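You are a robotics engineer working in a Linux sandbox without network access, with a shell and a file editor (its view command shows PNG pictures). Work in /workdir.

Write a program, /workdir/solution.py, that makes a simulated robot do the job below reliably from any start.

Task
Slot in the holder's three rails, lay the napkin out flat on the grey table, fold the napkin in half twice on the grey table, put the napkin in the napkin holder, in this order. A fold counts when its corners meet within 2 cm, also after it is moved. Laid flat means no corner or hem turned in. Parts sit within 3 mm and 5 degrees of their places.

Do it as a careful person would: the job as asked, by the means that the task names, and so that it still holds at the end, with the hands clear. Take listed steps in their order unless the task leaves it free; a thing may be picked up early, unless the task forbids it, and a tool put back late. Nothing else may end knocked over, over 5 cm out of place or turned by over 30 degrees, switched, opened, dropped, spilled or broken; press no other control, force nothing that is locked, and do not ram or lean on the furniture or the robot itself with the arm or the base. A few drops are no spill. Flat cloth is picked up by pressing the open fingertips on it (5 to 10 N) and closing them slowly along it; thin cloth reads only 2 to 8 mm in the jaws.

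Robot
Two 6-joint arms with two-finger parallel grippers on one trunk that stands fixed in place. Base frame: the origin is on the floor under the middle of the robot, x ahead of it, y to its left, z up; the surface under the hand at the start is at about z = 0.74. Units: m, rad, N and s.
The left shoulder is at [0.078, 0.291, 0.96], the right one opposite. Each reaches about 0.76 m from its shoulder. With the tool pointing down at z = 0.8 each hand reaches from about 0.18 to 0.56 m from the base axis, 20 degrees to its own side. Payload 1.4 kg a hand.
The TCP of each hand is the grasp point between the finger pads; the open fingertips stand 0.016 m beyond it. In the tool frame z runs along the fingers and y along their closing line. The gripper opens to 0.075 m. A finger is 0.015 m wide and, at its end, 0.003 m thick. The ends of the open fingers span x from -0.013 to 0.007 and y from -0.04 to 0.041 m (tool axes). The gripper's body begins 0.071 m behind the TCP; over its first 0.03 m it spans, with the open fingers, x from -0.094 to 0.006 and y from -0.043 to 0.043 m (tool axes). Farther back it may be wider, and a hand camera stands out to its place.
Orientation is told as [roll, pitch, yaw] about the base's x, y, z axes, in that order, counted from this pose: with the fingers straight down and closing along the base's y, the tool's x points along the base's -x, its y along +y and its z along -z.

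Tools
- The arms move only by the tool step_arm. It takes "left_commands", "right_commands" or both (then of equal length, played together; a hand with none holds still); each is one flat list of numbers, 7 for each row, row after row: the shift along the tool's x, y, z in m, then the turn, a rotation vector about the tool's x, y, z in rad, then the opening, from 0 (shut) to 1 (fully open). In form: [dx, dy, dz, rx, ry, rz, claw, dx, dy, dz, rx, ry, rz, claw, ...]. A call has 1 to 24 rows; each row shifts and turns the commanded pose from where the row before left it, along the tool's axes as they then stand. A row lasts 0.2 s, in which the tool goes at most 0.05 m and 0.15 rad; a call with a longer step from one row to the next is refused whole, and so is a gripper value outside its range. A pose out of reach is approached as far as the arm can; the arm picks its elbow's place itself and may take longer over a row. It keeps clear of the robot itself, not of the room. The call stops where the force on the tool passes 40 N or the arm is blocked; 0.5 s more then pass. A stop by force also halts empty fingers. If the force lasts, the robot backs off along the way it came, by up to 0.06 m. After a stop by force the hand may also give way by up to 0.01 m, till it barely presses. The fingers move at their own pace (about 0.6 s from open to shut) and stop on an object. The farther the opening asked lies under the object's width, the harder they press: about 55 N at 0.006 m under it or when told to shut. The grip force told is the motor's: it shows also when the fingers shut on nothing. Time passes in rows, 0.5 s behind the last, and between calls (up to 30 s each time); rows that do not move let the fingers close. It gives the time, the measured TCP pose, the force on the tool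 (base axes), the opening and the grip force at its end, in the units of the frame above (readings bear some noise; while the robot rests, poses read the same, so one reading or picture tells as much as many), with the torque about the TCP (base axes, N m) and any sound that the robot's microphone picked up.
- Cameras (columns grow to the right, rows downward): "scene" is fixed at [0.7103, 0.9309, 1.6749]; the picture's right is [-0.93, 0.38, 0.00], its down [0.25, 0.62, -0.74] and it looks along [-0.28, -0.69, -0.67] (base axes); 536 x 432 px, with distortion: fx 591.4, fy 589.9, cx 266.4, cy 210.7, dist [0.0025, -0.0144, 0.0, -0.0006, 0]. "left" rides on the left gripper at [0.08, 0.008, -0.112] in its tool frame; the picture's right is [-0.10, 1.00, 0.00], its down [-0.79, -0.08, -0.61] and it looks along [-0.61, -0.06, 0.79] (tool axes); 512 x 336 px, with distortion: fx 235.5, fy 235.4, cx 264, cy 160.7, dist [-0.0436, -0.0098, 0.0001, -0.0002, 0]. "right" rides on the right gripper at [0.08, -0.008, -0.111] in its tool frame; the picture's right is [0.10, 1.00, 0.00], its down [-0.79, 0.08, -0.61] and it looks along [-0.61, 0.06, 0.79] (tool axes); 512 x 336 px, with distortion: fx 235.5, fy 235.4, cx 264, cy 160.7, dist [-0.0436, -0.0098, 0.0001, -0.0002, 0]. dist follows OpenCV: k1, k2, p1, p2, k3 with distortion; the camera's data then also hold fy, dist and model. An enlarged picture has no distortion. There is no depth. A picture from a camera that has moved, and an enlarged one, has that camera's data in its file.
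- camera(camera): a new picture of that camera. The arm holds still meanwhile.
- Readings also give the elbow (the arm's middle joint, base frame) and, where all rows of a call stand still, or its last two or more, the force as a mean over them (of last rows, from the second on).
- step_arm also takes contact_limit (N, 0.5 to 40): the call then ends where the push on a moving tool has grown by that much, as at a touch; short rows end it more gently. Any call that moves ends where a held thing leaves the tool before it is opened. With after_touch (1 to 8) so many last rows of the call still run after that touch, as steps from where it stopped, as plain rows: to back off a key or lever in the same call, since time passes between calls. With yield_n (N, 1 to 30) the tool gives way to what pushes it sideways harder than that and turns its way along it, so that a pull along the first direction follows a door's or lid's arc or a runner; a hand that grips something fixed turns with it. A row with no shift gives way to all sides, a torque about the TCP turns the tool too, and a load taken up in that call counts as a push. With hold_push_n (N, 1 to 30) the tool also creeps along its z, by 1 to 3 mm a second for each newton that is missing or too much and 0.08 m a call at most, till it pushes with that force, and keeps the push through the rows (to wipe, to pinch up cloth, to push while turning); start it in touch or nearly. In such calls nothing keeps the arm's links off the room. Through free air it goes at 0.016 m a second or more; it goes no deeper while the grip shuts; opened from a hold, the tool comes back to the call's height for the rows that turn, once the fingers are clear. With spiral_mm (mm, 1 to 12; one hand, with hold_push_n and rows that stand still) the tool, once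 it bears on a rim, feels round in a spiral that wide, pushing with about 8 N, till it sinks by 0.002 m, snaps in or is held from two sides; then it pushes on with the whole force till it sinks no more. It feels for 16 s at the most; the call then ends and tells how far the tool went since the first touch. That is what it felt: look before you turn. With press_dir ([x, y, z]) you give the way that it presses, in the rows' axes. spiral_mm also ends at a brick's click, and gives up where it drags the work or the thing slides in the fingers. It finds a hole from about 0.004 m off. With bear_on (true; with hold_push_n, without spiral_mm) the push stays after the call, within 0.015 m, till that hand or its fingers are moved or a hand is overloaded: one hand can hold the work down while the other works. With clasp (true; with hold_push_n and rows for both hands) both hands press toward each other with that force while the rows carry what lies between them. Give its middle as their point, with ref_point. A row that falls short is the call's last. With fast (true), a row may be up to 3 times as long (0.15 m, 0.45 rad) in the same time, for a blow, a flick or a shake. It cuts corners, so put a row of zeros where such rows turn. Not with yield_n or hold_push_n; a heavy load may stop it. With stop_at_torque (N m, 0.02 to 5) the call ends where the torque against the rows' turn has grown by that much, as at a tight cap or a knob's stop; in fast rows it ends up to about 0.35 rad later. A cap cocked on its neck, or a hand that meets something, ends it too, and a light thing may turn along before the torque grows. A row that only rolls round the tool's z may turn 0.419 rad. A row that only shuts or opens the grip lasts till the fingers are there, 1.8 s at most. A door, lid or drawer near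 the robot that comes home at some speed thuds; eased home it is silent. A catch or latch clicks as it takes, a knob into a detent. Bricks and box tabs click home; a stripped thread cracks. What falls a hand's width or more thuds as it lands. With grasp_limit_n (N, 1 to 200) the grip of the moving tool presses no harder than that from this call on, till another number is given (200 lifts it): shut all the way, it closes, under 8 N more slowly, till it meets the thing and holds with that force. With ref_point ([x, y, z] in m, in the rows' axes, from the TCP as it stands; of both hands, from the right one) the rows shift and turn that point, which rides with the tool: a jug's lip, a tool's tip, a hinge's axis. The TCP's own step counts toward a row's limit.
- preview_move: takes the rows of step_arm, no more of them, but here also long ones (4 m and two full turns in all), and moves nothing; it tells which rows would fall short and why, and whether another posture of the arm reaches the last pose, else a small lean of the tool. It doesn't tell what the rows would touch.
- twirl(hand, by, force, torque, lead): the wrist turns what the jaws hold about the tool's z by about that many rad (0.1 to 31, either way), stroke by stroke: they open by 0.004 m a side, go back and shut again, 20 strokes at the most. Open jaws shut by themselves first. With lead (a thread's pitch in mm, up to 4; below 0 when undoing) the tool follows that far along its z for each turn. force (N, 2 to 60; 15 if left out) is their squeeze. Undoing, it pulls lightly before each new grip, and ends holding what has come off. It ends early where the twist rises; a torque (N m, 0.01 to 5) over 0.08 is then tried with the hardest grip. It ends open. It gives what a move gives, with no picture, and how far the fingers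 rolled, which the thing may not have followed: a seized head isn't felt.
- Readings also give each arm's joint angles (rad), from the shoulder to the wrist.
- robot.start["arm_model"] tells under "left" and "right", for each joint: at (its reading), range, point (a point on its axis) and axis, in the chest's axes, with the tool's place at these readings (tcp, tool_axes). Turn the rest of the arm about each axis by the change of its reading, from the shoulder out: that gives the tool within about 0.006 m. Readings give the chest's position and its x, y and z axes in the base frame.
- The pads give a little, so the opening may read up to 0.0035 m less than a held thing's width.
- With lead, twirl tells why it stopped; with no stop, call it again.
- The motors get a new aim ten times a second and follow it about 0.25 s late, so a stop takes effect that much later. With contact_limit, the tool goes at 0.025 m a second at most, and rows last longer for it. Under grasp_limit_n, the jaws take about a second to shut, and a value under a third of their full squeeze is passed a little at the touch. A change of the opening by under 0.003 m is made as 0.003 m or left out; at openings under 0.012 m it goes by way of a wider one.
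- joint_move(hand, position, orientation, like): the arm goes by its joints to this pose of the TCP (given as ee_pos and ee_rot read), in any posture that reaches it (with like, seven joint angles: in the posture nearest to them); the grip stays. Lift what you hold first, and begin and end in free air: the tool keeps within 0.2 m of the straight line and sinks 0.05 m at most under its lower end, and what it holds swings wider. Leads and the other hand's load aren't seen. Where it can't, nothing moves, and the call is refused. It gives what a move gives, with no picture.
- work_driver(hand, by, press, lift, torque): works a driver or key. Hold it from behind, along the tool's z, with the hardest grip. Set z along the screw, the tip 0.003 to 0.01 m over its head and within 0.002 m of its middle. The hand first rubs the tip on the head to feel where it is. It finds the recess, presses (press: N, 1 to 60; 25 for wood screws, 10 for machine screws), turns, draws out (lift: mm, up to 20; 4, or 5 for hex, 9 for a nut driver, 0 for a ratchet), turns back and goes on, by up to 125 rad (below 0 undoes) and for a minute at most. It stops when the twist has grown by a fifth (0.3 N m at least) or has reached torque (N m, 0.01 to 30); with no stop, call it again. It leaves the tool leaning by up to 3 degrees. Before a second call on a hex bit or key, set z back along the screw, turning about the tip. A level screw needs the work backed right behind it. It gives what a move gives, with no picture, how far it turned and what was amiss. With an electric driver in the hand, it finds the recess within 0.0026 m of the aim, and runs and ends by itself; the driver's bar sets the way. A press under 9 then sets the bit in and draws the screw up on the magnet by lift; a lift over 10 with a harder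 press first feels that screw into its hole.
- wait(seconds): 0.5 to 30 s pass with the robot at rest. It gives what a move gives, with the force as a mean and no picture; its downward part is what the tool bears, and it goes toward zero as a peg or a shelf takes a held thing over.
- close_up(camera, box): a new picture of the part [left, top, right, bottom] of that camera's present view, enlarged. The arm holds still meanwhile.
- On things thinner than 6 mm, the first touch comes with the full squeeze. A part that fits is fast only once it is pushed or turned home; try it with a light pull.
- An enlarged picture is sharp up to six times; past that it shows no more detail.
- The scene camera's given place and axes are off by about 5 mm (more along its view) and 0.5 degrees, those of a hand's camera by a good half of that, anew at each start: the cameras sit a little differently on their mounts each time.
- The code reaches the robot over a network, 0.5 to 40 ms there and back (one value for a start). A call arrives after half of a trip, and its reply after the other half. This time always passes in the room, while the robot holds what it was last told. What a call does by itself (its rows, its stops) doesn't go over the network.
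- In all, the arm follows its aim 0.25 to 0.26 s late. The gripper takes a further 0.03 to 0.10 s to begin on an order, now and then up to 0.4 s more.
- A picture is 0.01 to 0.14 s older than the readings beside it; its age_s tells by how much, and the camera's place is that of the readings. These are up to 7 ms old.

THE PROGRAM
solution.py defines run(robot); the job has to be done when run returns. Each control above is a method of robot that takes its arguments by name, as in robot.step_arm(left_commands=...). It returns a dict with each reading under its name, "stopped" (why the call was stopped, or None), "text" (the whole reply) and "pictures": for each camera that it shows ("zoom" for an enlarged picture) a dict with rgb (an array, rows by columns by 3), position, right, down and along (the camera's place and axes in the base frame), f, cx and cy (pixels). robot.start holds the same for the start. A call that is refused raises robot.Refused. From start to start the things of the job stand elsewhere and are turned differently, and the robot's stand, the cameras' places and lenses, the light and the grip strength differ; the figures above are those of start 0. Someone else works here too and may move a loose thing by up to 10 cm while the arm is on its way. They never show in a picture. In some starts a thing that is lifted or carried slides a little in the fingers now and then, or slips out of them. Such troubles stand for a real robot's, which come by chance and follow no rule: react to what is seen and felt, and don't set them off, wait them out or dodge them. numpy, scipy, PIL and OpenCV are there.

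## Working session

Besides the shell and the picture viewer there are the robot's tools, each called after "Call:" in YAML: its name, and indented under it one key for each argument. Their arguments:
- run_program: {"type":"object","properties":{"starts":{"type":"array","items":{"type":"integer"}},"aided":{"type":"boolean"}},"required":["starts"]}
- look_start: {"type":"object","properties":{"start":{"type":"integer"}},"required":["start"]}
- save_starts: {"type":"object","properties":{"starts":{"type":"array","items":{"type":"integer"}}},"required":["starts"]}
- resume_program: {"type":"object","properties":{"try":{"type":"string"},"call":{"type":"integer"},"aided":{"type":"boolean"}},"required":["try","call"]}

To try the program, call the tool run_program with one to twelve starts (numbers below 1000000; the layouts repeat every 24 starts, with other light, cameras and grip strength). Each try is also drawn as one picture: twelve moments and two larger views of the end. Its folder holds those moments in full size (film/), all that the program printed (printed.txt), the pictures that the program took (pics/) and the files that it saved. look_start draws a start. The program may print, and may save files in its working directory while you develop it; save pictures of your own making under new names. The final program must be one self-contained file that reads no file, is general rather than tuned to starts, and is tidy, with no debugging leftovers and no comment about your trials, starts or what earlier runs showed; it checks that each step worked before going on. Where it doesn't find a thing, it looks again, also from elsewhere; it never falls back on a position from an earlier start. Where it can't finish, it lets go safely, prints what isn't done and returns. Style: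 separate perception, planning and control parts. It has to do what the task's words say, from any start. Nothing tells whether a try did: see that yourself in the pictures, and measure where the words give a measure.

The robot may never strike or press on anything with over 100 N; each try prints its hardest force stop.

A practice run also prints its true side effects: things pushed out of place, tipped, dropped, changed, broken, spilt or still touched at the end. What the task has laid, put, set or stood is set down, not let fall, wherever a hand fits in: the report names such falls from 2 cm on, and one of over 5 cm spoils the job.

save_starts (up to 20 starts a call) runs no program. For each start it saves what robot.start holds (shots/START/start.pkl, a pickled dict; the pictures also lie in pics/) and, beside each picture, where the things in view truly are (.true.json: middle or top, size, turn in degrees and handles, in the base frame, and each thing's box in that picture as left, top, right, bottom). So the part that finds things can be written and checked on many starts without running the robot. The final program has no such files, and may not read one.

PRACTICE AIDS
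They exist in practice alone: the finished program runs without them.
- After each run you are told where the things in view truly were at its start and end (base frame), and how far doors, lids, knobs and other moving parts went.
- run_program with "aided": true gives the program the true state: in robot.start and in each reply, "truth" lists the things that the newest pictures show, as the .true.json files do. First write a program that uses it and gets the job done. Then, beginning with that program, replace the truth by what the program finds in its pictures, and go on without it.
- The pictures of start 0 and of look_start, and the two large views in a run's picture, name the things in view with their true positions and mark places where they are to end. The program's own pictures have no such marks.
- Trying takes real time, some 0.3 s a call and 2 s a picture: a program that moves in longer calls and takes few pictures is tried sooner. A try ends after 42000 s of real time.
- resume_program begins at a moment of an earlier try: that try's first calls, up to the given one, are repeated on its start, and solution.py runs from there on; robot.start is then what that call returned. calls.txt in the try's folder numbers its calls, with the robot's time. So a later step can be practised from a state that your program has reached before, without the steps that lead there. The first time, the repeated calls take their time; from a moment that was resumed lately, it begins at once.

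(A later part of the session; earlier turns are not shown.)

```bash
cd /workdir && cat parts/p78*.py
```

```text
class Folder:
    """Folds the napkin in half twice, and puts it in the holder. Each step gives the sheet that it leaves, or None."""

    RIDGE_OPENING, INSET = 0.045, 0.018

    def __init__(self, bench):
        self.bench, self.rig, self.hands = bench, bench.rig, ClothHands(bench)
        self.crease, self.holds = None, {}

    def look_over(self, arm, sheet, yaw, z):
        """The sheet, which stands so high, as this arm's camera sees it from above. None if it is not there."""
        pose = view_pose(arm, sheet.frame.p - (sheet.half[1] - 0.08) * direction(yaw), yaw, 0.3, 0.25)
        if pose is None:
            return sheet
        self.bench.travel({arm: pose}, JAW_TRAVEL)
        DEV['tag'] = 'over'  #DEV
        points = sheet.outline_in(Sight(self.rig.look(arm.name), z))
        seen = sheet.fitted(points) if len(points) > 150 else None
        if seen: log('  over', arm.name, len(points), ((sheet.frame.inverse() @ seen.frame).p * 1000).round(1), round(seen.frame.yaw - sheet.frame.yaw, 3), (seen.half * 2000).round())  #DEV
        return seen if seen is not None and norm(seen.frame.p - sheet.frame.p) < 0.04 else None

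    def find_corner(self, arm, sheet, corner, hover, z=TABLE_Z + 0.001):
        """The frame of one of the sheet's corners, as the camera sees it from close by. None if it is not there."""
        self.bench.travel({arm: hover}, JAW_TRAVEL)
        DEV['tag'] = 'corner'  #DEV
        points = sheet.outline_in(Sight(self.rig.look(arm.name), z))
        points = points[np.linalg.norm(points - sheet.at(*corner), axis=1) < 0.1]
        seen = sheet.fitted(points, 1e-4) if len(points) > 70 else None
        if seen: log('  corner', arm.name, corner, len(points), ((seen.at(*corner) - sheet.at(*corner)) @ sheet.frame.R * 1000).round(1), round(seen.frame.yaw - sheet.frame.yaw, 3))  #DEV
        if seen is None or np.linalg.norm((points - seen.at(*corner))[:, :2], axis=1).min() > 0.015:
            return None
        return Pose(seen.at(*corner), seen.frame.R)

    def bring_to(self, sheet, place, slack, turn):
        """Slides the sheet to a place, if it lies farther from it than slack or is turned by more than turn."""
        for _ in range(4):
            if sheet is None or norm(sheet.frame.p - place.p) < slack and abs(wrap(sheet.frame.yaw - place.yaw)) < turn:
                return sheet
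            step = flat_pose(place.p, sheet.frame.yaw + np.clip(wrap(place.yaw - sheet.frame.yaw), -1.2, 1.2))
            spots = [sheet.frame.p] + sorted((sheet.at(u, v) for u in (-0.4, 0.4) for v in (-0.4, 0.4)), key=lambda spot: norm(spot - place.p))
            if not self.hands.slide(spots, step @ sheet.frame.inverse()):
                return None
            sheet = self.bench.check_sheet(step, sheet.half)
        return None

    def find_middle(self, arm, sheet, pose):
        """Where the middle line ends on this arm's side: it looks at both corners, with the hand standing as in pose.

        The sheet's x runs across the middle line. Gives None if it sees neither corner."""
        side = np.sign((sheet.frame.inverse() @ pose.p)[1])
        seen = self.look_over(arm, sheet, tool_yaw(pose), TABLE_Z + 0.002)
        if seen is None:
            return None
        for run in (0.13, 0.1, 0.07, 0.04, 0.0):
            raised = carry_pose(pose @ FINGERTIP + (0.1 - 0.3 * run) * UP, tool_yaw(pose), np.clip(pose.R[:, 2] @ direction(tool_yaw(pose)), -0.3, 0.3))
            hovers = {end: arm.chain.solve(raised.shifted(end * run * sheet.frame.R[:, 0]))[0] for end in (-1, 1)}
            if all(arm.chain.off_stand(q) > 0.035 for q in hovers.values()):
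                break
        corners = {end: self.find_corner(arm, seen, (end, side), arm.chain.forward(q)) for end, q in hovers.items()}
        found = [corner.p - end * HALF_SIDE * seen.frame.R[:, 0] for end, corner in corners.items() if corner is not None]
        return np.mean(found, axis=0) if found else None

    def lay(self, crease):
        """Lifts the pinched line and draws it down to its place. The right hand lets go of it. Tells whether the left one keeps it."""
        rig, right = self.rig, self.rig.right
        paths = [crease.path(arm) for arm in self.bench.arms]
        for speed, *parts in zip((0.02, 0.015), *paths):
            rig.move(*[dict(zip(self.bench.arms, map(Way, poses))) for poses in zip(*parts)], speed=speed)
            if len(self.hands.holding()) < 2:
                return False
        rig.settle(self.bench.arms, 0.003)
        zoom(rig, 'z-laid', crease.end @ [0.08, 0, 0]); log('  widths', [a.width for a in self.bench.arms])  #DEV
        rig.move({right: Way(opening=0.018)}, *[{right: Way(crease.station(right, *where))} for where in
                                                ((-0.007, 0.012), (-0.025, 0.02, 0.2), (-0.02, 0.08, 0.1))], speed=0.012)
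        return bool(self.hands.holding())

    def hover_over_hems(self, poses):
        """Hovers over these pinches. Gives for each arm how far the hems lie from it along the jaws, or None."""
        self.bench.travel({arm: hovering(pose) for arm, pose in poses.items()}, self.RIDGE_OPENING)
        DEV['tag'] = 'hems'  #DEV
        return {arm: hems_beside(Sight(self.rig.look(arm.name)), flat_pose(pose @ FINGERTIP - 0.02 * arm.side * LEFT, heading(pose.R[:, 1])))
                for arm, pose in poses.items()}

    def pinch_ridge(self, poses):
        """Pinches up the middle line at these poses. Tells whether both hands hold it.

        A pinch that fails may drag the cloth along, so the next one follows the hems."""
        flat, aims = self.hover_over_hems(poses), poses
        for tilt in (0.0, 0.0, 0.015, -0.015):
            empty = self.hands.pinch({arm: tilted(pose, tilt) for arm, pose in aims.items()}, self.RIDGE_OPENING, within=0.0025)
            if not empty:
                return True
            aims = {}
            for arm, ends in self.hover_over_hems({arm: poses[arm] for arm in empty}).items():
                drawn = np.zeros(2) if ends is None or flat[arm] is None else ends - flat[arm]
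                most = min(np.abs(drawn).max(), 0.025)
                log('  drawn', arm.name, (drawn * 1000).round()); napkin_truth('hems')  #DEV
                aims[arm] = poses[arm].shifted(np.clip(drawn.sum(), -most, most) * poses[arm].R[:, 1])
        for arm in self.hands.holding():
            self.hands.unpinch([arm], self.RIDGE_OPENING)
        return False

    def halve(self, sheet):
        """Pinches up the middle line, lifts that, and lays both halves down behind it."""
        bench, rig = self.bench, self.rig
        place, poses = half_place(bench.holder), {}
        for arm in bench.arms:
            inset = -self.INSET * arm.side * sheet.frame.R[:, 1]
            outside = pinch_pose(arm, sheet.at(0, arm.side) + inset, heading(inset), 0.0, bench.holder)[0]
            bench.rest([rig.other(arm)])
            middle = None if outside is None else self.find_middle(arm, sheet, outside)
            if middle is None:
                return None
            poses[arm] = pinch_pose(arm, middle + inset, sheet.frame.yaw - np.pi / 2, 0.0, bench.holder, 0.25 - 0.05 * arm.side)[0]
        log('FOLD', {a.name: p and (p @ FINGERTIP).round(3).tolist() + [round(tool_yaw(p), 2), round(float(np.arccos(-p.R[2, 2])), 2)] for a, p in poses.items()})  #DEV
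        if None in poses.values() or not self.pinch_ridge(poses):
            return None
        zoom(rig, 'z-pinched', sheet.frame.p)  #DEV
        self.crease = CreasePoses(*bench.arms, place)
        return Sheet(place, HALVED) if self.lay(self.crease) else None

    def hand_over(self, sheet, crease):
        """The left hand lays its end of the crease on a finger of the right one, which runs up to that end and takes it.

        Gives the frame of the sheet's near open corner as each arm has it, or None."""
        rig, (left, right) = self.rig, self.bench.arms
        own = Pose(sheet.at(-1, 1), sheet.frame.R)

        def under(x, back=0.0, z=0.008, opening=0.04):
            return own @ HemPoses.holding([x, HemPoses.HOLD[1] - back, z], 0.0, opening).turned(3 * (x - 0.035) * UP, [x, HemPoses.HOLD[1], z])

        rig.go(left, crease.station(left, 0.002, 0.035, -0.4), speed=0.012, settle=0.004)
        self.bench.travel({right: under(0.085, 0.06, 0.05)}, 0.04)
        DEV['tag'] = 'before'; rig.look('right'); hem_shot(rig, {left: own}, 'before')  #DEV
        rig.go(right, under(0.08, 0.04), speed=0.02, settle=0.003)
        rig.go(right, under(0.08), speed=0.012, free=False)
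        rig.move({left: Way(crease.station(left, 0.0, 0.028, -0.3))}, {left: Way(opening=0.018)},
                 *[{left: Way(crease.station(left, *where, -0.4).shifted(-out * own.R[:, 0]))} for out, *where in
                   ((0.0, -0.004, 0.028), (0.0, -0.018, 0.034), (0.03, -0.015, 0.08), (0.03, 0.06, 0.09))], speed=0.012, free=False)
        rig.go(right, under(HemPoses.HOLD[0]), speed=0.012, free=False, settle=0.004)
        DEV['tag'] = 'trace'  #DEV
        end = outer_corner(rig.look("right"), own @ Pose(-HALF_SIDE * LEFT), -1, 0.018, 0.06)
        end = -0.012 if end is None else np.clip(end[0], -0.03, 0.01)
        log('  depth right', end)  #DEV
        x = HemPoses.HOLD[0] + min(end, 0.0)
        rig.move({right: Way(under(x))}, {right: Way(under(x, opening=0.0), 0.0)}, {right: Way()}, speed=0.009, free=False)
        self.holds[right] = np.array([x - end, 0.03, 0.0])
        corner = self.find_corner(left, sheet, (-1, 1), own @ carry_pose([0.02, -0.03, 0.08], -0.9), TABLE_Z + 0.002)
        return {left: Pose(corner.p, own.R), right: own @ Pose(end * AHEAD)} if corner is not None and self.hands.holding() else None

    def take_hem(self, frames):
        """Lifts the end of the crease, and takes the hem's corner with the left hand. Tells whether both hands hold."""
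        rig, (left, right), grip = self.rig, self.bench.arms, HemPoses.GRIP

        def tracing(tip, roll=0.0, opening=JAW_TRAVEL):
            return {left: Way(frames[left] @ HemPoses.tracing(tip, roll, opening), opening)}

        def lifting(height, raised):
            return {right: Way(frames[right] @ HemPoses.holding([self.holds[right][0], HemPoses.HOLD[1] + 0.004, height], raised))}

        rig.move(tracing([-0.025, -0.05, 0.06], 0.3) | lifting(0.045, 1.0), tracing([-0.022, -0.118, 0.03], 0.4),
                 tracing([-0.02, -0.122, 0.014], 0.4), speed=0.02, settle=0.003)
        hem_shot(rig, frames, 'ready'); rig.look('left')  #DEV
        rig.move(tracing([0.03, -0.122, 0.012], 0.35), tracing([0.032, -0.085, 0.013], 0.2), tracing(grip) | lifting(0.03, 0.6), speed=0.012, free=False)
        hem_shot(rig, frames, 'at'); rig.look('left')  #DEV
        self.holds[left] = at_height(grip, 0.0)
        rig.move(tracing(grip + 0.003 * UP, 0.0, 0.0), {left: Way()}, speed=0.009, free=False)
        hem_shot(rig, frames, 'aside')  #DEV
        return len(self.hands.holding()) == 2

    def turn_hem(self, frames):
        """Lifts the sheet by the held hem, lays its free half down, and brings the held half back over that.

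        Each hand aims at the corner that it sees under its own. Gives the quarter's place, or None if a hand lost the hem."""
        rig, arms = self.rig, self.bench.arms
        turn = HemTurn(frames[rig.right], self.holds)
        for speed, stations, reach in HemTurn.PATH:
            rig.move(*[{arm: Way(turn.pose(arm, *station)) for arm in arms} for station in stations], speed=speed, free=False)
            hem_shot(rig, turn.corners, f'leg{reach}')  #DEV
            if len(self.hands.holding()) < 2:
                return None
            if reach:
                turn.aim({arm: outer_corner(rig.look(arm.name), turn.corners[arm], arm.side, 0.002, reach) for arm in arms})
        rig.settle(arms, 0.003)
        hem_shot(rig, turn.corners, 'land')  #DEV
        rig.move({arm: Way(turn.leaving(arm, 0.0, JAW_TRAVEL), JAW_TRAVEL) for arm in arms}, speed=0.009, free=False)
        rig.move({arm: Way(turn.leaving(arm, 0.06, 0.04), 0.04) for arm in arms}, speed=0.012, free=False)
        self.hands.withdraw(arms)
        hem_shot(rig, turn.corners, 'left')  #DEV
        return turn.place

    def quarter(self, sheet):
        """Brings the near end of the halved napkin onto the far one. The quarter's x points from its last crease to its hems."""
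        frames = self.hand_over(sheet, self.crease)
        place = self.turn_hem(frames) if frames and self.take_hem(frames) else None
        if place: self.bench.rest([self.rig.right]); stack_shot(self.bench, place @ [.072, -.072, .005], -1.1, 'table')  #DEV
        return place and self.bench.check_sheet(place, QUARTERED)

    def scoop(self, crease):
        """Takes a crease, whose x points into the cloth, by its faces with the left hand. Tells whether that holds it.

        One finger rests on the table like a dustpan, and the right hand slides the napkin up it."""
        rig, (left, right), inward, opening = self.rig, self.bench.arms, crease.R[:, 0], 0.04
        stroke, press = 0.045 * inward, -6.0 * UP

        def pan(x, z, opening=opening):
            return crease @ scoop_pose([x, 0.0, z], 0.0, np.pi, opening)

        end = pinch_pose(right, crease @ [0.04, 0.0, 0.0], crease.yaw + np.pi, 1.1, self.bench.holder, 0.4)[0]
        if end is None:
            return False
        begin = end.shifted(stroke)
        self.bench.travel({left: pan(-0.025, 0.07), right: hovering(begin)}, opening)
        rig.move({left: Way(pan(-0.011, 0.012)), right: Way(begin.shifted(0.015 * UP), 0.06)}, speed=0.025, settle=0.003)
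        self.hands.rock(self.hands.touch_down({right: begin}))
        rig.go(left, pan(-0.011, -0.004), push=-4.0 * UP, speed=0.006, free=False)
        rig.go(right, right.goal.shifted(-stroke - 0.01 * inward), push=press, speed=0.008, free=False)
        DEV['tag'] = 'under'; rig.look("left"); napkin_truth('under')  #DEV
        rig.move({left: Way(pan(-0.011, 0.006)), right: Way(right.pose, push=press)}, {left: Way(pan(-0.011, 0.008, 0.0), 0.0)}, {left: Way()},
                 speed=0.009, free=False)
        log('  scooped', left.width)  #DEV
        self.hands.withdraw([right] if self.hands.holding() else [left, right])
        return bool(self.hands.holding())

    def tow_in(self, arm):
        """Draws the held crease over the right rail, and lays it down before the left one."""
        inside = self.bench.holder @ flat_pose([0.0, 0.0, BASE_TOP], -np.pi / 2)

        def station(x, z, lean, opening=0.0):
            return {arm: Way(inside @ scoop_pose([x, -0.009, z], 0.0, np.pi, opening, lean), opening)}

        self.rig.move(station(0.2, 0.066, 0.85), speed=0.015); zoom(self.rig, 'z-tow', inside @ [.25, 0, 0])  #DEV
        self.rig.move(station(0.2, 0.066, 0.85), station(0.11, 0.066, 0.7), station(0.05, 0.06, 0.6), station(-0.04, 0.028, 0.6),
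                      station(-0.052, 0.014, 0.55), speed=0.015, settle=0.003)
        zoom(self.rig, 'z-laid', inside.p)  #DEV
        self.rig.move(station(-0.068, 0.014, 0.3, 0.03), station(-0.085, 0.028, 0.1, 0.04), station(-0.085, 0.08, 0.1, 0.04), speed=0.012, free=False)

    def check_inside(self, arm):
        """The quarter as this arm's camera shows it, if it lies neatly between the rails; else None."""
        stack_shot(self.bench, self.bench.holder @ [-.072, -.072, .013], 0.3, 'holder')  #DEV
        view, holder = self.bench.look_at_holder(arm)
        inside = holder @ Pose(BASE_TOP * UP)
        DEV['tag'] = 'z-inside'  #DEV
        sheet = self.bench.sheet_in(self.rig.zoom(inside.p, BASE_HALF + 0.03, arm.name, view), inside, QUARTERED)
        zoom(self.rig, 'z-inside', inside.p, .15)  #DEV
        return sheet if sheet is not None and np.abs(inside.inverse() @ sheet.frame.p)[:2].max() < 0.03 else None

    def put_in_holder(self, sheet):
        """Turns the quarter's last crease to the holder, scoops it up and draws it in."""
        bench, arm = self.bench, self.rig.left
        for _ in range(4):
            bench.look_at_holder(arm)
            beside = flat_pose(bench.holder @ [-0.015, -0.35, 0.0], bench.holder.yaw - 1.5)
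            sheet = self.bring_to(sheet, beside, 0.03, 0.15)
            if sheet is None:
                return None
            seen = self.look_over(arm, sheet, -0.7, TABLE_Z + 0.008)
            if seen is not None and self.scoop(flat_pose(seen.at(-1, 0), seen.frame.yaw)):
                self.tow_in(arm)
                return self.check_inside(arm)
            sheet = bench.check_sheet(sheet.frame, QUARTERED)
        return None
```

```bash
cd /workdir && cat parts/p00*.py parts/p05*.py parts/p10*.py parts/p32*.py parts/p34*.py
```

```text
"""Builds the napkin holder, spreads the napkin, folds it twice and puts it in the holder."""

import copy
import itertools

import cv2
import numpy as np
from scipy import ndimage
from scipy.spatial.transform import Rotation

HANDS = ("left", "right")
TABLE_Z, TABLE_BEFORE = 0.74, 0.29
NEAREST_X = 0.21
STAND_FRONT, STAND_Z, STAND_HALF = 0.16, 0.82, 0.03

# The holder, measured from the middle of its underside.
BASE_HALF, BASE_TOP = 0.127, 0.008
MIRROR_HALF = 0.104
POST_AT, POST_HALF, POST_TOP = 0.115, 0.010, 0.038
CHEEK_TOP = 0.0275
PEARL_Z, PEARL_RADIUS = 0.0445, 0.007
PEARLS = np.array([[x, y, PEARL_Z] for x in (-POST_AT, POST_AT) for y in (-POST_AT, POST_AT)])

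RAIL_LENGTH, RAIL_WIDTH, RAIL_HEIGHT = 0.208, 0.012, 0.024
RAIL_HALF = np.array([RAIL_LENGTH, RAIL_WIDTH, RAIL_HEIGHT]) / 2
LYING_HALF = RAIL_HALF[[0, 2, 1]]
DEBUG = {}  #DEV

JAW_TRAVEL = 0.075
FINGERTIP = np.array([-0.003, 0.0, 0.016])
FINGER_SHAPE = ((0.005, 0, 0.016), (0.005, 0.003, 0.016), (-0.010, 0, 0.016), (0.015, 0.016, -0.05),
                (0.017, 0.019, -0.069), (-0.05, 0, -0.069), (0.0, 0.019, -0.075))

NAPKIN_SIDE = 0.33
SPREAD, HALVED, QUARTERED = (NAPKIN_SIDE / np.array(parts) for parts in ((2, 2), (2, 4), (4, 4)))
import sys, os, time, pickle  #DEV
np.set_printoptions(precision=4, suppress=True, linewidth=190)  #DEV
DEV = dict(pics=[], t0=time.time(), file=None, truth=None, tag='')  #DEV
def log(*a):  #DEV
    if DEV['file'] is None: DEV['file'] = open('log.txt', 'a', buffering=1) if '/runs/' in os.getcwd() else sys.stdout  #DEV
    print(*a, file=DEV['file'])  #DEV
def record(rig, camera, picture, reply, view):  #DEV
    watch()  #DEV
    DEV['truth'] = reply.get('truth', DEV['truth']); n = len(DEV['pics']); DEV['pics'].append(n)  #DEV
    os.makedirs('rec', exist_ok=True)  #DEV
    pic = dict(picture); pic['rgb'] = cv2.imencode('.png', picture['rgb'][..., ::-1])[1]  #DEV
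    pickle.dump(dict(pic=pic, cam=camera, tag=DEV['tag'], grey=rig.grey[camera], truth=reply.get('truth'), fingers=np.packbits(view.hidden), cal=(view.pose.p, view.pose.R), tools={h: (a.pose.p, a.pose.R) for h, a in rig.arms.items()}, qs={h: a.q for h, a in rig.arms.items()}, lead={h: a.lead for h, a in rig.arms.items()}, lag={h: a.aim_q - a.q for h, a in rig.arms.items()}, r={k: v for k, v in rig.reply.items() if k not in ('pictures', 'text', 'truth')}), open(f'rec/{n:03d}.pkl', 'wb'))  #DEV
    log(f'  pic {n} {camera} {DEV["tag"]}')  #DEV
def trace(rig, chunks):  #DEV
    watch()  #DEV
    for l in rig.reply['text'].splitlines():  #DEV
        if not l.startswith(('left_', 'right_', 'time_s', 'chest', 'left joints allow', 'right joints allow', 'truth', 'stops so far')): log('    TEXT', l[:300])  #DEV
    for a, c in chunks.items(): log(f"    t={rig.reply['time_s']:.1f} real={time.time()-DEV['t0']:.0f} {a.name[0]} n={len(c)} tip={(a.tip*1000).round(1)} miss={(a.miss*1000).round(1)} rot={np.degrees(rotvec(a.goal.R@a.pose.R.T)).round(1)} lag={((a.aim_q-a.q)*1000).round(0)} F={rig.reply[a.name+'_wrist_force']} w={a.width} gf={a.squeeze} {rig.reply['stopped'] or ''}")  #DEV
def truth(name): return [t for t in DEV['truth'] if t['name'] == name]  #DEV
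def start_number(): return int(os.getcwd().split('start')[-1].split('_')[0])  #DEV
DEV['limit'] = 1500  #DEV
def watch():  #DEV
    if '/runs/' in os.getcwd() and time.time() - DEV['t0'] > DEV['limit']: raise KeyboardInterrupt('watchdog')  #DEV
class Counted:  #DEV
    def __init__(s, robot, n=0): s.r = robot; s.start = robot.start; s.Refused = robot.Refused; DEV['calls'] = n  #DEV
    def __getattr__(s, k):  #DEV
        def f(**kw): r = getattr(s.r, k)(**kw); DEV['calls'] += 1; return r  #DEV
        return f  #DEV
def checkpoint(b, name, **extra):  #DEV
    c = b.calibration; d = dict(start=b.rig.robot.start, calls=DEV['calls'], state=c.state, spread=c.spread, reply={k: v for k, v in b.rig.reply.items() if k != 'pictures'}, slotted=[(p.p, p.R) for p in b.slotted], extra=extra, arms={h: {k: getattr(a, k) for k in ('aim_q', 'goal_q', 'lead', 'push', 'opening', 'motors')} for h, a in b.rig.arms.items()})  #DEV
    pickle.dump(d, open(f'ck_{name}.pkl', 'wb')); log('CHECKPOINT', name, 'call', DEV['calls'])  #DEV
def restore(cls, robot, file):  #DEV
    DEV['t0'] = time.time(); d = pickle.load(open(file, 'rb')); r = Counted(robot, d['calls']); r.start = d['start']; b = cls(r)  #DEV
    b.calibration = c = Calibration(b.arms, Pose()); c.state, c.spread = d['state'], d['spread']; b.rig.read(d['reply']); b.slotted = [Pose(*p) for p in d['slotted']]  #DEV
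    for h, a in b.rig.arms.items():  #DEV
        a.__dict__.update(d['arms'][h]); a.calibrate(c.state[c.part[a]][:6], c.state[c.part[a]][6:])  #DEV
    return b, d['extra']  #DEV
def napkin_truth(tag=''):  #DEV
    for t in (truth('napkin') if DEV['truth'] else [])[:1]:  #DEV
        oc = np.array(t['own_corners']); log('NAPKIN', tag, 'open', t['lies_open'], 'top', t['top_z'], (oc * 1000).round().astype(int).tolist(), 'sides', (np.linalg.norm(oc - np.roll(oc, 1, 0), axis=1) * 1000).round())  #DEV
def rail_truth(rail, holder):  #DEV
    if not DEV['truth']: return  #DEV
    H = [t for t in truth('napkin holder') if 'centre' in t]; R = truth('rhinestone rail')  #DEV
    if not H or not R: return log('    truth: none')  #DEV
    H = flat_pose(at_height(H[0]['centre'], TABLE_Z), np.radians(H[0]['yaw'] + 90)); mine = holder.inverse() @ rail  #DEV
    t = min(R, key=lambda t: norm(H.inverse() @ t['centre'] - mine.p))  #DEV
    log('    truth: rail', ((H.inverse() @ t['centre']) * 1000).round(), 'yaw', t['yaw'], 'tilt', t['tilt'], t['foot_top_z'], 'believed', (mine.p * 1000).round(1), round(np.degrees(mine.yaw), 1), 'holder', H.p[:2], round(np.degrees(H.yaw)))  #DEV
def rails_truth():  #DEV
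    H = [t for t in truth('napkin holder') if 'centre' in t] if DEV['truth'] else []  #DEV
    if not H: return None  #DEV
    H = flat_pose(at_height(H[0]['centre'], TABLE_Z), np.radians(H[0]['yaw'] + 90))  #DEV
    return [((H.inverse() @ t['centre']) * 1000).round().astype(int).tolist() + [t['tilt']] for t in truth('rhinestone rail')]  #DEV
def zoom(rig, tag, point, reach=.2): DEV['tag'] = tag; rig.zoom(np.array(point), reach); napkin_truth(tag)  #DEV
def corners_true(): t = truth('napkin') if DEV['truth'] else []; return np.array(t[0]['own_corners']) if t else None  #DEV
def fold_truth(tag):  #DEV
    c = corners_true()  #DEV
    if c is not None: log(tag, 'xy gaps', np.sort(np.linalg.norm(c[:, None, :2] - c[None, :, :2], axis=-1)[np.triu_indices(4, 1)] * 1000).round())  #DEV
def peep(rig, tag, arms):  #DEV
    if DEV.get('peep') or not arms: DEV['tag'] = tag; [rig.look(c) for c in [a.name for a in arms] or ['scene']]  #DEV
def corner_ids(grips):  #DEV
    c = corners_true(); d = [np.linalg.norm((c - g.corner.point)[:, :2], axis=1) for g in grips] if c is not None else []  #DEV
    return ''.join(str(e.argmin()) if e.min() < .03 else 'abcd'[e.argmin()] if e.min() < .07 else '-' for e in d)  #DEV
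def hold_hem(grips): return all(grip.at_corner and abs(wrap(tool_yaw(grip.pose) - heading(grip.hem), np.pi)) < 0.4 for grip in grips)  #DEV
def hem_shot(rig, frames, tag):  #DEV
    f = frames[rig.left]; zoom(rig, 'z-' + tag, f @ [.1, -.08, .03], .16); DEV['tag'] = tag  #DEV
    if corners_true() is not None: log('HEM', tag, rig.left.width, rig.right.width, (f.inverse() @ np.array([*corners_true(), rig.left.tip, rig.right.tip]) * 1000).round().astype(int).tolist())  #DEV
def stack_shot(b, point, yaw, tag):  #DEV
    for name, height, slant in (('low', .17, 1.2), ('top', .26, .3)):  #DEV
        pose = view_pose(b.rig.left, point, yaw, height, slant)  #DEV
        if pose is not None: b.travel({b.rig.left: pose}, JAW_TRAVEL); DEV['tag'] = f'w-{tag}-{name}'; v = b.rig.look('left'); DEV['tag'] = f's-{tag}-{name}'; b.rig.zoom(point, .045, 'left', v); napkin_truth(DEV['tag'])  #DEV


# =============================================================================
# Geometry
# =============================================================================

UP = np.array([0.0, 0.0, 1.0])
FINGERS_DOWN = np.diag([-1.0, 1.0, -1.0])


def unit(v):
    v = np.asarray(v, float)
    return v / max(np.linalg.norm(v), 1e-12)


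def norm(v):
    return float(np.linalg.norm(v))


def rot(vector):
    return cv2.Rodrigues(np.asarray(vector, float).reshape(3, 1))[0]


def rotvec(matrix):
    sine = np.array([matrix[2, 1] - matrix[1, 2], matrix[0, 2] - matrix[2, 0], matrix[1, 0] - matrix[0, 1]]) / 2
    angle = np.arctan2(norm(sine), (np.trace(matrix) - 1) / 2)
    return unit(sine) * angle if angle < 3 else Rotation.from_matrix(matrix).as_rotvec()


def heading(v):
    return float(np.arctan2(v[1], v[0]))


def direction(angle):
    return np.array([np.cos(angle), np.sin(angle), 0.0])


def wrap(angle, period=2 * np.pi):
    return (angle + period / 2) % period - period / 2


def at_height(point, z):
    return np.array([point[0], point[1], z], float)


def box_corners(middle, half):
    return np.asarray(middle) + np.array(list(itertools.product((-1, 1), repeat=3))) * half


class Pose:
    """A rigid frame: origin p and axes R (columns)."""

    def __init__(self, p=(0.0, 0.0, 0.0), R=None):
        self.p = np.array(p, float)
        self.R = np.eye(3) if R is None else np.array(R, float)

    def __matmul__(self, other):
        if isinstance(other, Pose):
            return Pose(self.R @ other.p + self.p, self.R @ other.R)
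        return np.asarray(other, float) @ self.R.T + self.p

    def inverse(self):
        return Pose(-self.R.T @ self.p, self.R.T)

    def shifted(self, shift):
        return Pose(self.p + shift, self.R)

    def turned(self, vector, pivot=None):
        pivot = self.p if pivot is None else pivot
        turn = rot(vector)
        return Pose(pivot + turn @ (self.p - pivot), turn @ self.R)

    def toward(self, other, part):
        return Pose(self.p + part * (other.p - self.p), self.R @ rot(part * rotvec(self.R.T @ other.R)))

    def error_to(self, other):
        """The shift and the turn, in base axes, that lead to another frame."""
        return np.r_[other.p - self.p, rotvec(other.R @ self.R.T)]

    def gap(self, other):
        """Distance and angle to another frame."""
        return norm(other.p - self.p), norm(rotvec(self.R.T @ other.R))

    @property
    def yaw(self):
        return heading(self.R[:, 0])


def flat_pose(point, yaw):
    return Pose(point, rot(yaw * UP))


def tool_axes(yaw, lean=(0.0, 0.0)):
    """Fingers down and turned by yaw, then leaning toward the level vector lean by its length."""
    return rot([lean[1], -lean[0], 0.0]) @ rot(yaw * UP) @ FINGERS_DOWN


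class Sheet:
    """The napkin lying as a rectangle: frame is its middle, half its half sizes."""

    RIM = np.array([point for s in np.linspace(-1, 1, 12, endpoint=False) for point in ((s, -1), (1, s), (-s, 1), (-1, -s))])

    def __init__(self, frame, half):
        self.frame, self.half = frame, np.array(half, float)

    @classmethod
    def around(cls, napkin, half, yaw):
        """The rectangle of these half sizes, the longer one first, that covers the napkin best, turned as near to yaw as can be."""
        box = cv2.boxPoints(cv2.minAreaRect(napkin.points[:, :2].astype(np.float32)))
        longer = max(box[1] - box[0], box[2] - box[1], key=norm)
        period = np.pi / 2 if half[0] == half[1] else np.pi
        return cls(flat_pose(at_height(box.mean(axis=0), TABLE_Z), yaw + wrap(heading(longer) - yaw, period)), half)

    def at(self, u, v):
        """The point at these parts of the half sizes."""
        return self.frame @ [u * self.half[0], v * self.half[1], 0.0]

    @property
    def rim(self):
        return np.array([self.at(u, v) for u, v in self.RIM])

    def outline_in(self, sight):
        local = self.frame.inverse() @ TABLE_CHART.points(TABLE_Z)
        points, seen = sight.outline((np.abs(local[..., :2]) < self.half + 0.02).all(axis=-1))
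        return points[seen]

    def fitted(self, points, give=0.004):
        """The rectangle that fits outline points best. Its half sizes may give by about so much."""
        sheet = self
        for scale in (0.02, 0.01, 0.005, 0.003, 0.003):
            local = (sheet.frame.inverse() @ points)[:, :2]
            axis = (np.abs(local) - sheet.half).argmax(axis=1)
            normal = np.eye(2)[axis] * np.sign(local)
            errors = (local * normal).sum(axis=1) - sheet.half[axis]
            slopes = np.c_[normal, local[:, 0] * normal[:, 1] - local[:, 1] * normal[:, 0], np.abs(normal)]
            weights = 1 / (1 + (errors / scale) ** 2) / 0.01 ** 2
            firm = 1 / np.square([0.03, 0.03, 0.3, give, give])
            step = np.linalg.solve(slopes.T @ (weights[:, None] * slopes) + np.diag(firm),
                                   slopes.T @ (weights * errors) + firm * np.r_[0, 0, 0, self.half - sheet.half])
            sheet = Sheet(sheet.frame @ flat_pose([step[0], step[1], 0.0], step[2]), sheet.half + step[3:])
        return sheet

    def faults(self, sight, points):
        """How far the cloth's outline strays from each point of the rim; nan where the picture doesn't show."""
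        rim = self.rim
        shown = ndimage.map_coordinates(ndimage.binary_erosion(sight.known, iterations=6), TABLE_CHART.index(rim).T, order=0)
        if len(points) == 0:
            return np.full(len(rim), np.nan)
        gaps = np.linalg.norm(rim[:, None, :2] - points[None, :, :2], axis=-1).min(axis=1)
        return np.where(shown, gaps, np.nan)


def measure_sheet(sight, half, yaw, keep_out):
    """The cloth in a picture as a rectangle of about these half sizes, and its rim's faults. None if there is none."""
    napkin = Napkin([sight], keep_out)
    guess = Sheet.around(napkin, half, yaw) if napkin.found else None
    points = [] if guess is None else guess.outline_in(sight)
    if len(points) < 150:
        return None
    sheet = guess.fitted(points)
    return sheet, sheet.faults(sight, points)


def cloth_across(view, point, across):
    """From where to where the cloth crosses the line through this point. None if it does not."""
    steps = np.arange(-70, 71) * 0.001
    cloth = steps[ndimage.binary_opening(view.sample(view.purple, view.project(point + steps[:, None] * across)) > 0.12, np.ones(2))]
    return cloth[[0, -1]] if len(cloth) else None


def hems_beside(sight, frame):
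    """How far the cloth reaches to either side along this frame's x. None if one of its ends does not show."""
    x, y, _ = np.moveaxis(frame.inverse() @ TABLE_CHART.points(sight.z), -1, 0)
    rim = x[sight.rim & (np.abs(y) < 0.012) & (np.abs(x) > 0.08) & (np.abs(x) < 0.21)]
    ends = [rim[rim < 0], rim[rim > 0]]
    return np.array([np.median(end) for end in ends]) if min(map(len, ends)) > 3 else None


def outer_corner(view, frame, side, height, reach):
    """Where in this frame the cloth's corner lies that points to -x and to this side along y. None if none shows within reach."""
    rows, columns = np.nonzero(ndimage.binary_opening(view.purple > 0.14, np.ones((3, 3))))
    pixels = np.c_[columns, rows]
    points = view.on_level(pixels, TABLE_Z + height)
    local = frame.inverse() @ points
    near = np.flatnonzero((np.abs(local[:, :2]) < reach + 0.04).all(axis=1) & ((points - view.pose.p) @ view.pose.R[:, 2] > 0))
    tip = near[np.argsort(local[near, 0] - 0.8 * side * local[near, 1])[:5]]
    if len(near) < 300 or not view.shows(pixels[tip], 3).all() or np.abs(local[tip, :2]).max() > reach:
        return None
    return at_height(local[tip].mean(axis=0), 0.0)
```

```bash
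cd /workdir && cat parts/p60*.py parts/p70*.py parts/p90*.py
```

```text
# =============================================================================
# Control: the arms
# =============================================================================

class Halt(Exception):
    """A step that cannot be finished."""


class Arm:
    """One arm's readings and commands.

    goal is where the tool is meant to be. The pose that the robot is told, aim, leads it by
    what the joints' friction takes, and by what a wanted push on the work takes."""

    BEHIND = np.array([-10, -27, -13, -16, -15, -18]) * 1e-3
    AHEAD = np.array([10, 20, 15, 13, 15, 18]) * 1e-3
    PLAY = np.array([3.2, 1.1, 0.0, 1.6, 2.5, 3.7]) * 1e-3
    STIFFNESS = np.array([80.0, 80.0, 80.0, 10.0, 10.0, 10.0])

    def __init__(self, name, start):
        self.name, self.side = name, 1 if name == "left" else -1
        chest = Pose(start["chest position"], np.array(start["chest axes"]).T)
        self.told = self.chain = Chain(start["arm_model"][name], chest)
        tool = Pose(start[name + "_ee_pos"], Rotation.from_euler("xyz", start[name + "_ee_rot"]).as_matrix() @ FINGERS_DOWN)
        self.told_mount = self.mount = tool.inverse() @ View(start["pictures"][name]).pose
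        self.opening, self.lead = JAW_TRAVEL, np.zeros(6)
        self.read(start)
        self.restart()

    def read(self, reply):
        self.motors = np.array(reply[self.name + "_joint angles"])[Chain.MOVING]
        self.width = reply[self.name + "_gripper_width"]
        self.squeeze = reply[self.name + "_gripper_force"]

    def read_camera(self, camera):
        """Takes the joint angles from the pose that is told with a picture."""
        tool, slopes = self.told.jacobian(self.motors)
        error = tool.error_to(camera @ self.told_mount.inverse())
        self.motors = self.motors + np.linalg.lstsq(slopes, error, rcond=1e-3)[0]

    def calibrate(self, offsets, mount):
        self.chain = self.told.offset_by(offsets)
        self.mount = self.told_mount.turned(mount[3:]).shifted(mount[:3])
        self.goal = self.chain.forward(self.goal_q)

    @property
    def q(self):
        return self.motors - self.PLAY * np.clip(self.lead / self.AHEAD, -1, 1)

    @property
    def pose(self):
        return self.chain.forward(self.q)

    def restart(self):
        """Takes the command to lie where the arm is."""
        self.aim_q, self.lead, self.push = self.motors, np.zeros(6), np.zeros(3)
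        self.stay()

    def stay(self):
        """Makes the place that the arm has got to its goal."""
        self.goal_q, self.goal = self.q, self.pose

    def advance(self, q, push):
        """Moves the goal on to these joint angles, and gives the aim that brings the arm there."""
        self.lead = np.clip(self.lead + 5 * (q - self.goal_q), self.BEHIND, self.AHEAD)
        (self.goal, slopes), self.goal_q, self.push = self.chain.jacobian(q), q, push
        return q + self.lead + slopes[:3].T @ push / self.STIFFNESS

    def trim(self):
        """The aim that takes out what is left of the error in free air."""
        error = self.goal_q - self.q
        lag = np.clip(self.aim_q - self.q, 1.6 * self.BEHIND, 1.6 * self.AHEAD)
        lead = np.where(error > 0, np.maximum(lag, 0.8 * self.AHEAD), np.minimum(lag, 0.8 * self.BEHIND))
        self.lead = np.where(np.abs(error) > 0.0015, lead, lag - error)
        return self.goal_q + self.lead

    @property
    def tip(self):
        return self.pose @ FINGERTIP

    @property
    def miss(self):
        return self.goal @ FINGERTIP - self.tip


class Way:
    """A waypoint: the tool's pose, the jaws' opening and the force to push with. None keeps the pose or opening."""

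    def __init__(self, pose=None, opening=None, push=(0.0, 0.0, 0.0), swing=False):
        self.pose, self.opening, self.push, self.swing = pose, opening, np.array(push, float), swing


class Rig:
    """The robot's arms and cameras."""

    def __init__(self, robot):
        self.robot = robot
        self.arms = {name: Arm(name, robot.start) for name in HANDS}
        self.left, self.right = self.arms["left"], self.arms["right"]
        self.grey = {name: View(picture).grey for name, picture in robot.start["pictures"].items()}
        self.scene, self.scene_error = View(robot.start["pictures"]["scene"]), Pose()
        self.reply = robot.start

    def other(self, arm):
        return self.left if arm is self.right else self.right

    def read(self, reply):
        self.reply = reply
        for arm in self.arms.values():
            arm.read(reply)

    def look(self, camera, box=None):
        if box is None:
            reply = self.robot.camera(camera=camera)
        else:
            reply = self.robot.close_up(camera=camera, box=[int(v) for v in box])
        picture = reply["pictures"][camera if box is None else "zoom"]
        view = View(picture, self.grey[camera])
        if camera in self.arms:
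            arm = self.arms[camera]
            arm.read_camera(view.pose)
            view.pose = arm.pose @ arm.mount
            view.mark_fingers(arm.pose, arm.width)
        else:
            view.pose = self.scene_error @ view.pose
        for arm in self.arms.values():
            if arm.name != camera:
                view.mark_balls(arm.chain.body(arm.q))
        record(self, camera, picture, reply, view)  #DEV
        return view

    def zoom(self, point, reach, camera="scene", view=None):
        """An enlarged picture of the level square that reaches so far round the point. A hand's camera needs its present view."""
        view = view or self.scene
        pixels = view.project(box_corners(point, (reach, reach, 0.0)))
        low = np.clip(pixels.min(axis=0), 0, view.size - 41)
        return self.look(camera, np.r_[low, np.clip(pixels.max(axis=0), low + 40, view.size - 1)])

    def move(self, *legs, speed=0.035, settle=0.0, free=True, **options):
        """Runs legs, each a dict from arm to Way, the arms in step. speed is in metres a row.

        With settle, it corrects the end till it is that near. A move in free air that falls short
        is tried once more. Tells whether it ran to its end."""
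        tracks = {arm: [] for arm in self.arms.values() if any(arm in leg for leg in legs)}
        for number, leg in enumerate(legs):
            count = max(self.rows_for(arm, way, speed) for arm, way in leg.items())
            parts = np.arange(1, count + 1) / count
            if number == len(legs) - 1 and count > 1:
                parts = np.r_[parts[:-1], 1 - 0.3 / count, 1.0]
            for arm, track in tracks.items():
                track += self.track(arm, leg.get(arm, Way(push=arm.push)), parts)
        ends = {arm: Way(arm.goal, arm.opening) for arm in tracks}
        done = self.play(tracks, **options)
        if free and not done and not self.reply["stopped"]:
            done = self.move(ends, speed=speed, free=False)
        if done and settle:
            self.settle(list(tracks), settle)
        return done

    def go(self, arm, pose=None, opening=None, push=(0.0, 0.0, 0.0), swing=False, **options):
        return self.move({arm: Way(pose, opening, push, swing)}, **options)

    def settle(self, arms, within, tries=3):
        for _ in range(tries):
            off = [arm for arm in arms if norm(arm.miss) > within or arm.goal.gap(arm.pose)[1] > 8 * within]
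            if not off:
                return
            self.play({arm: [(arm.trim(), arm.opening)] for arm in off})

    @staticmethod
    def rows_for(arm, way, speed):
        q = arm.goal_q if way.pose is None else arm.chain.solve(way.pose, None if way.swing else arm.goal_q)[0]
        shift, turn = arm.goal.gap(arm.chain.forward(q))
        turn = max(turn, np.abs(q - arm.goal_q).max() * (1.0 if way.swing else 0.5))
        jaws = 0.0 if way.opening is None else abs(way.opening - arm.opening)
        return int(np.ceil(max(shift / speed, turn / min(0.13, 6 * speed), norm(way.push - arm.push) / 4,
                               jaws / speed if speed < 0.01 else 0.0, 0.5)))

    @staticmethod
    def track(arm, way, parts):
        """The aims and openings of one leg: straight, or by the joints if it is a swing."""
        begin, begin_q, push, opening = arm.goal, arm.goal_q, arm.push, arm.opening
        end = begin if way.pose is None else way.pose
        end_q = arm.chain.solve(end)[0] if way.swing else None
        arm.opening = opening if way.opening is None else float(np.clip(way.opening, 0, JAW_TRAVEL))
        rows = []
        for part in parts:
            if way.swing:
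                q = begin_q + part * (end_q - begin_q)
            else:
                q = arm.chain.solve(begin.toward(end, part), arm.goal_q)[0]
                if part == 1 and norm(arm.chain.forward(q) @ FINGERTIP - end @ FINGERTIP) > .004: log('UNREACHED', arm.name, end.p, arm.chain.forward(q).gap(end))  #DEV
            rows.append((arm.advance(q, push + part * (way.push - push)), opening + part * (arm.opening - opening)))
        return rows

    def play(self, tracks, **options):
        """Sends tracks of (aim, opening) as rows that keep to the robot's limits."""
        rows = {arm: [] for arm in tracks}
        last = {arm: arm.aim_q for arm in tracks}
        for aims in zip(*tracks.values()):
            gaps = [arm.told.forward(last[arm]).gap(arm.told.forward(q)) for arm, (q, _) in zip(tracks, aims)]
            count = int(np.ceil(max(max(shift / 0.047, turn / 0.143, 0.5) for shift, turn in gaps)))
            for arm, (q, opening) in zip(tracks, aims):
                for before, after in zip(np.linspace(last[arm], q, count + 1), np.linspace(last[arm], q, count + 1)[1:]):
                    step = arm.told.forward(before).inverse() @ arm.told.forward(after)
                    rows[arm].append((after, [*step.p, *rotvec(step.R), opening / JAW_TRAVEL]))
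                last[arm] = q
        for first in range(0, len(next(iter(rows.values()))), 24):
            chunks = {arm: rows[arm][first:first + 24] for arm in rows}
            self.read(self.robot.step_arm(**{arm.name + "_commands": [float(v) for _, row in chunk for v in row]
                                             for arm, chunk in chunks.items()}, **options))
            for arm, chunk in chunks.items():
                arm.aim_q = chunk[-1][0]
            trace(self, chunks)  #DEV
            if self.reply["stopped"]:
                for arm in chunks:
                    arm.restart()
                return False
            short = [arm for arm in chunks if arm.name + " hand out of reach" in self.reply["text"]]
            if short:
                for arm in chunks:
                    arm.restart()
                    self.resync(arm)
                return False
        return True

    def resync(self, arm):
        """Sets the robot's command to where the arm is. Tells whether the robot took that."""
        try:
            reply = self.robot.joint_move(hand=arm.name, position=self.reply[arm.name + "_ee_pos"],
                                          orientation=self.reply[arm.name + "_ee_rot"], like=self.reply[arm.name + "_joint angles"])
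        except self.robot.Refused:
            log('  RESYNC refused')  #DEV
            return False
        arm.restart()
        self.read(reply)
        log('  RESYNC', arm.name, ((arm.aim_q - arm.motors) * 1000).round(), self.reply['time_s'], self.reply['text'][:200] if self.reply['stopped'] else '')  #DEV
        return True

    def renew(self, arm):
        """Commands an arm in free air anew, if it rests farther from its goal than friction accounts for."""
        goal = arm.goal
        if (np.abs(arm.goal_q - arm.q) > 1.2 * arm.AHEAD).any() and self.resync(arm):
            self.go(arm, goal, free=False)


# =============================================================================
# The job: looking round
# =============================================================================

class Bench:
    """The robot at the table: gets about, looks, and keeps track of the holder."""

    TRAVEL_Z = TABLE_Z + 0.11

    def __init__(self, robot):
        self.rig = Rig(robot)
        self.arms = list(self.rig.arms.values())
        self.calibration = None
        self.slotted = []

    @property
    def holder(self):
        return self.calibration.holder

    @property
    def keep_out(self):
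        """The part of the table's plan beyond the holder, where other pink things stand."""
        return TABLE_CHART.points(TABLE_Z)[..., 1] > self.holder.p[1] + BASE_HALF

    def travel(self, goals, opening=None, settle=0.0):
        """Takes the arms to these poses, rising clear of the table first. An arm that gets stuck draws off and tries again."""
        for _ in range(3):
            rise = {arm: Way(arm.goal.shifted((self.TRAVEL_Z - arm.tip[2]) * UP)) for arm in goals
                    if arm.tip[2] < self.TRAVEL_Z - 0.03}
            joints = {arm: arm.chain.solve(rise[arm].pose, arm.goal_q)[0] if arm in rise else arm.goal_q for arm in self.arms}
            idle = [arm for arm in self.arms if arm.tip[2] > self.TRAVEL_Z - 0.03 and arm.opening > 0]
            swings = [{arm: Way(pose, opening if arm in goals else None, swing=True) for arm, pose in stage.items()}
                      for stage in plan_route(joints, goals, idle)]
            done = self.rig.move(*([rise] if rise else []), *swings, speed=0.04, free=False)
            if done or all(arm.pose.gap(pose)[0] < 0.03 and arm.pose.gap(pose)[1] < 0.2 for arm, pose in goals.items()):
                break
            log('  STUCK')  #DEV
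            for arm in goals:
                room = at_height([0.36, 0.25 * arm.side], max(arm.tip[2], self.TRAVEL_Z))
                self.rig.go(arm, arm.goal.shifted(0.06 * unit(room - arm.tip)), free=False)
        for arm in goals:
            self.rig.renew(arm)
        if settle:
            self.rig.settle(list(goals), settle)

    def rest(self, arms, place=rest_pose):
        away = {arm: pose for arm, pose in zip(arms, map(place, arms)) if norm(pose.p - arm.pose.p) > 0.03}
        if away:
            self.travel(away)

    def sight_holder(self, arm, view, anew=False):
        """Measures the holder in a hand's picture; anew, it may have been moved. Gives its pose in that picture, or None."""
        guess, score = spot_holder(view, self.holder)
        if score < 0.1:
            return None
        seen, agree, spread = fit_holder(view, guess, np.r_[[0.02] * 3, [0.08] * 3],
                                         rails=[guess @ place for place in self.slotted], pearls=PEARLS if anew else ())
        log(f'  holder {arm.name} score {score:.2f} agree {agree}', len(DEBUG.get('pearls', ())))  #DEV
        if agree < (50 if anew else 90):
            return None
        if anew:
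            self.calibration.forget_holder(seen)
        self.calibration.add_holder(arm, view, seen, spread)
        return seen

    def look_at_holder(self, arm, yaw=0.0):
        """Finds the holder again. Gives a picture of the whole of it, and its pose in that picture."""
        for turn in yaw + np.array([0.0, 0.0, 0.3, -0.3, 0.6]):
            pose = view_pose(arm, self.holder.p - 0.04 * direction(turn), turn, 0.36, 0.55)
            if pose is not None:
                self.travel({arm: pose}, JAW_TRAVEL)
                view, before = self.rig.look(arm.name), self.holder
                seen = self.sight_holder(arm, view, anew=True)
                if seen is not None and norm(self.holder.p - before.p) < 0.025:
                    return view, seen
        raise Halt("the holder was lost from sight")

    def find_holder(self):
        """Finds the holder, and learns from pictures of it where the hands truly are."""
        DEV['tag'] = 'cal'  #DEV
        self.rest(self.arms)
        holder, score = max((spot_holder(self.rig.look(camera)) for camera in ("scene",) + HANDS), key=lambda s: s[1])
        if score < 0.15:
            raise Halt("the holder was not found")
        self.calibration = Calibration(self.arms, holder)
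        for arm in (self.rig.right, self.rig.left):
            views = []
            for turn, height in ((0.0, 0.36), (1.3, 0.34), (0.7, 0.25), (-0.7, 0.25), (-1.4, 0.34)):
                pose = view_pose(arm, self.holder.p, heading(outward(arm, self.holder.p)) + turn * arm.side, height)
                if pose is not None:
                    self.travel({arm: pose})
                    views.append(self.rig.look(arm.name))
                    self.sight_holder(arm, views[-1])
            self.calibration.add_fingertips(arm, views)
            if arm is self.rig.right:
                self.rest([arm])
        log('CAL', (self.calibration.state * 1000).round(0))  #DEV
        self.place_scene_camera()

    def clear_view(self, points):
        """Takes the arms out of the scene camera's view of these points."""
        self.rest(self.arms, lambda arm: out_of_sight(arm, self.rig.scene.pose.p, points))

    def place_scene_camera(self):
        """Learns from the holder where the scene camera truly is."""
        self.clear_view(self.holder @ box_corners(np.zeros(3), (BASE_HALF, BASE_HALF, 0.0)))
        view = self.rig.look("scene")
        guess, score = spot_holder(view, self.holder)
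        seen, agree, _ = fit_holder(view, guess, np.r_[[0.02] * 3, [0.009] * 3], reaches=(4, 3, 2))
        log(f'SCENE score {score:.2f} agree {agree}', (seen.error_to(self.holder) * 1000).round())  #DEV
        if agree > 80 and norm(seen.p - self.holder.p) < 0.05:
            self.rig.scene_error = self.holder @ seen.inverse()

    def sheet_in(self, view, place, half):
        """The napkin as a sheet that is turned most like this place, if it lies as a rectangle of these half sizes; else None."""
        layers = np.prod(SPREAD / half)
        view.mark_hulls(self.holder, POSTS + [rail @ box_corners(np.zeros(3), RAIL_HALF) for rail in self.slotted], 0.0)
        found = measure_sheet(Sight(view, place.p[2] + 0.002 * layers), half, place.yaw, self.keep_out)
        napkin_truth(f'check{layers:.0f}'); fold_truth(f'GAPS{layers:.0f}')  #DEV
        if found is None:
            return None
        sheet, faults = found
        log('SHEET', (sheet.frame.p[:2] * 1000).round(), round(sheet.frame.yaw, 2), (sheet.half * 2000).round(), 'rim', np.sort(faults[np.isfinite(faults)] * 1000)[::-1][:5].round(), 'unseen', np.isnan(faults).sum(), 'place', (place.p[:2] * 1000).round(), round(place.yaw, 2))  #DEV
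        if 'judge' in DEV: return Sheet(sheet.frame, half) if DEV['judge'](self, sheet, layers) else None  #DEV
        neat = np.abs(sheet.half - half - 0.002).max() < (0.006 if layers == 1 else 0.008) and np.isnan(faults).mean() < 0.4
        return Sheet(sheet.frame, half) if neat and not (faults > (0.009 if layers == 1 else 0.018)).any() else None

    def check_sheet(self, place, half):
        """The sheet of these half sizes that the scene camera shows about this place on the table, or None."""
        self.clear_view(Sheet(place, half + 0.02).rim)
        DEV['tag'] = 'z-check'  #DEV
        return self.sheet_in(self.rig.zoom(place.p, half[0] + 0.085), place, half)

    def find_napkin(self, near):
        """Surveys the table round this place, then the holder, and then the table's far end."""
        for place in (near, self.holder.p - [0.05, 0.08, 0.0], near - [0.0, 0.25, 0.0]):
            napkin = self.survey(place)
            if napkin is not None and napkin.found:
                return napkin
        raise Halt("the napkin was not found")

    def survey(self, near):
        """Looks at the napkin from both sides, and again where part of it was not seen."""
        rig, sights, napkin = self.rig, [], None
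        goals = {arm: view_pose(arm, near + [0.0, 0.1 * arm.side, 0.0], -arm.side * np.pi / 2, 0.36, 0.5)
                 for arm in self.arms}
        for _ in range(5):
            goals = {arm: pose for arm, pose in goals.items() if pose is not None}
            if not goals:
                break
            self.travel(goals, JAW_TRAVEL)
            sights += [Sight(rig.look(arm.name)) for arm in goals]
            napkin = Napkin(sights, self.keep_out)
            if not napkin.found or len(napkin.unseen) < 40:
                break
            gap = napkin.unseen[np.linalg.norm(napkin.unseen - napkin.unseen.mean(axis=0), axis=1).argmin()]
            arm = rig.left if gap[1] > 0.05 else rig.right
            self.rest([rig.other(arm)])
            goals = {arm: view_pose(arm, gap, heading(outward(arm, gap)), 0.35)}
        return napkin


# =============================================================================
# The job: from start to end
# =============================================================================

def stow_napkin(bench):
    """Lays the napkin flat, folds it twice and puts it in the holder. Starts over where a step goes wrong."""
    spreader, folder, misses = Spreader(bench), Folder(bench), 0
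    for attempt in range(8):
        sheet = folder.halve(spreader.lay_flat(folded=attempt > 0, anew=misses == 2))
        misses = 0 if sheet else misses % 2 + 1
        log('FOLD1', bool(sheet)); sheet and checkpoint(bench, f'half_{DEV["calls"]}')  #DEV
        sheet = sheet and folder.quarter(sheet)
        if not misses: log('FOLD2', bool(sheet)); checkpoint(bench, f'quarter_{DEV["calls"]}', frame=sheet and (sheet.frame.p, sheet.frame.R))  #DEV
        if sheet and folder.put_in_holder(sheet):
            return
        if sheet: log('PUT False')  #DEV
        folder.hands.put_down()
    raise Halt("the napkin does not lie folded in the holder")


def stand_clear(bench):
    """Lowers what a hand still holds to the table, lets go of it, and takes both hands out of the way."""
    ClothHands(bench).put_down()
    bench.rest(bench.arms)


def run(robot):
    robot = Counted(robot); DEV['limit'] = 3600; DEV['truth'] = robot.start.get('truth')  #DEV
    bench = Bench(robot)
    try:
        bench.find_holder()
        fitter = RailFitter(bench)
        fitter.fit_all()
        checkpoint(bench, 'rails')  #DEV
        stow_napkin(bench)
        if fitter.inspect():
            raise Halt("a rail no longer shows in its slot")
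        log('DONE')  #DEV
    except KeyboardInterrupt: return log('watchdog')  #DEV
    except (Halt, robot.Refused) as trouble:
        log('HALT', trouble)  #DEV
        print(f"Not done: {trouble}.")
    else:
        print("Done: the rails are slotted in and the folded napkin lies in the holder.")
    stand_clear(bench)
```

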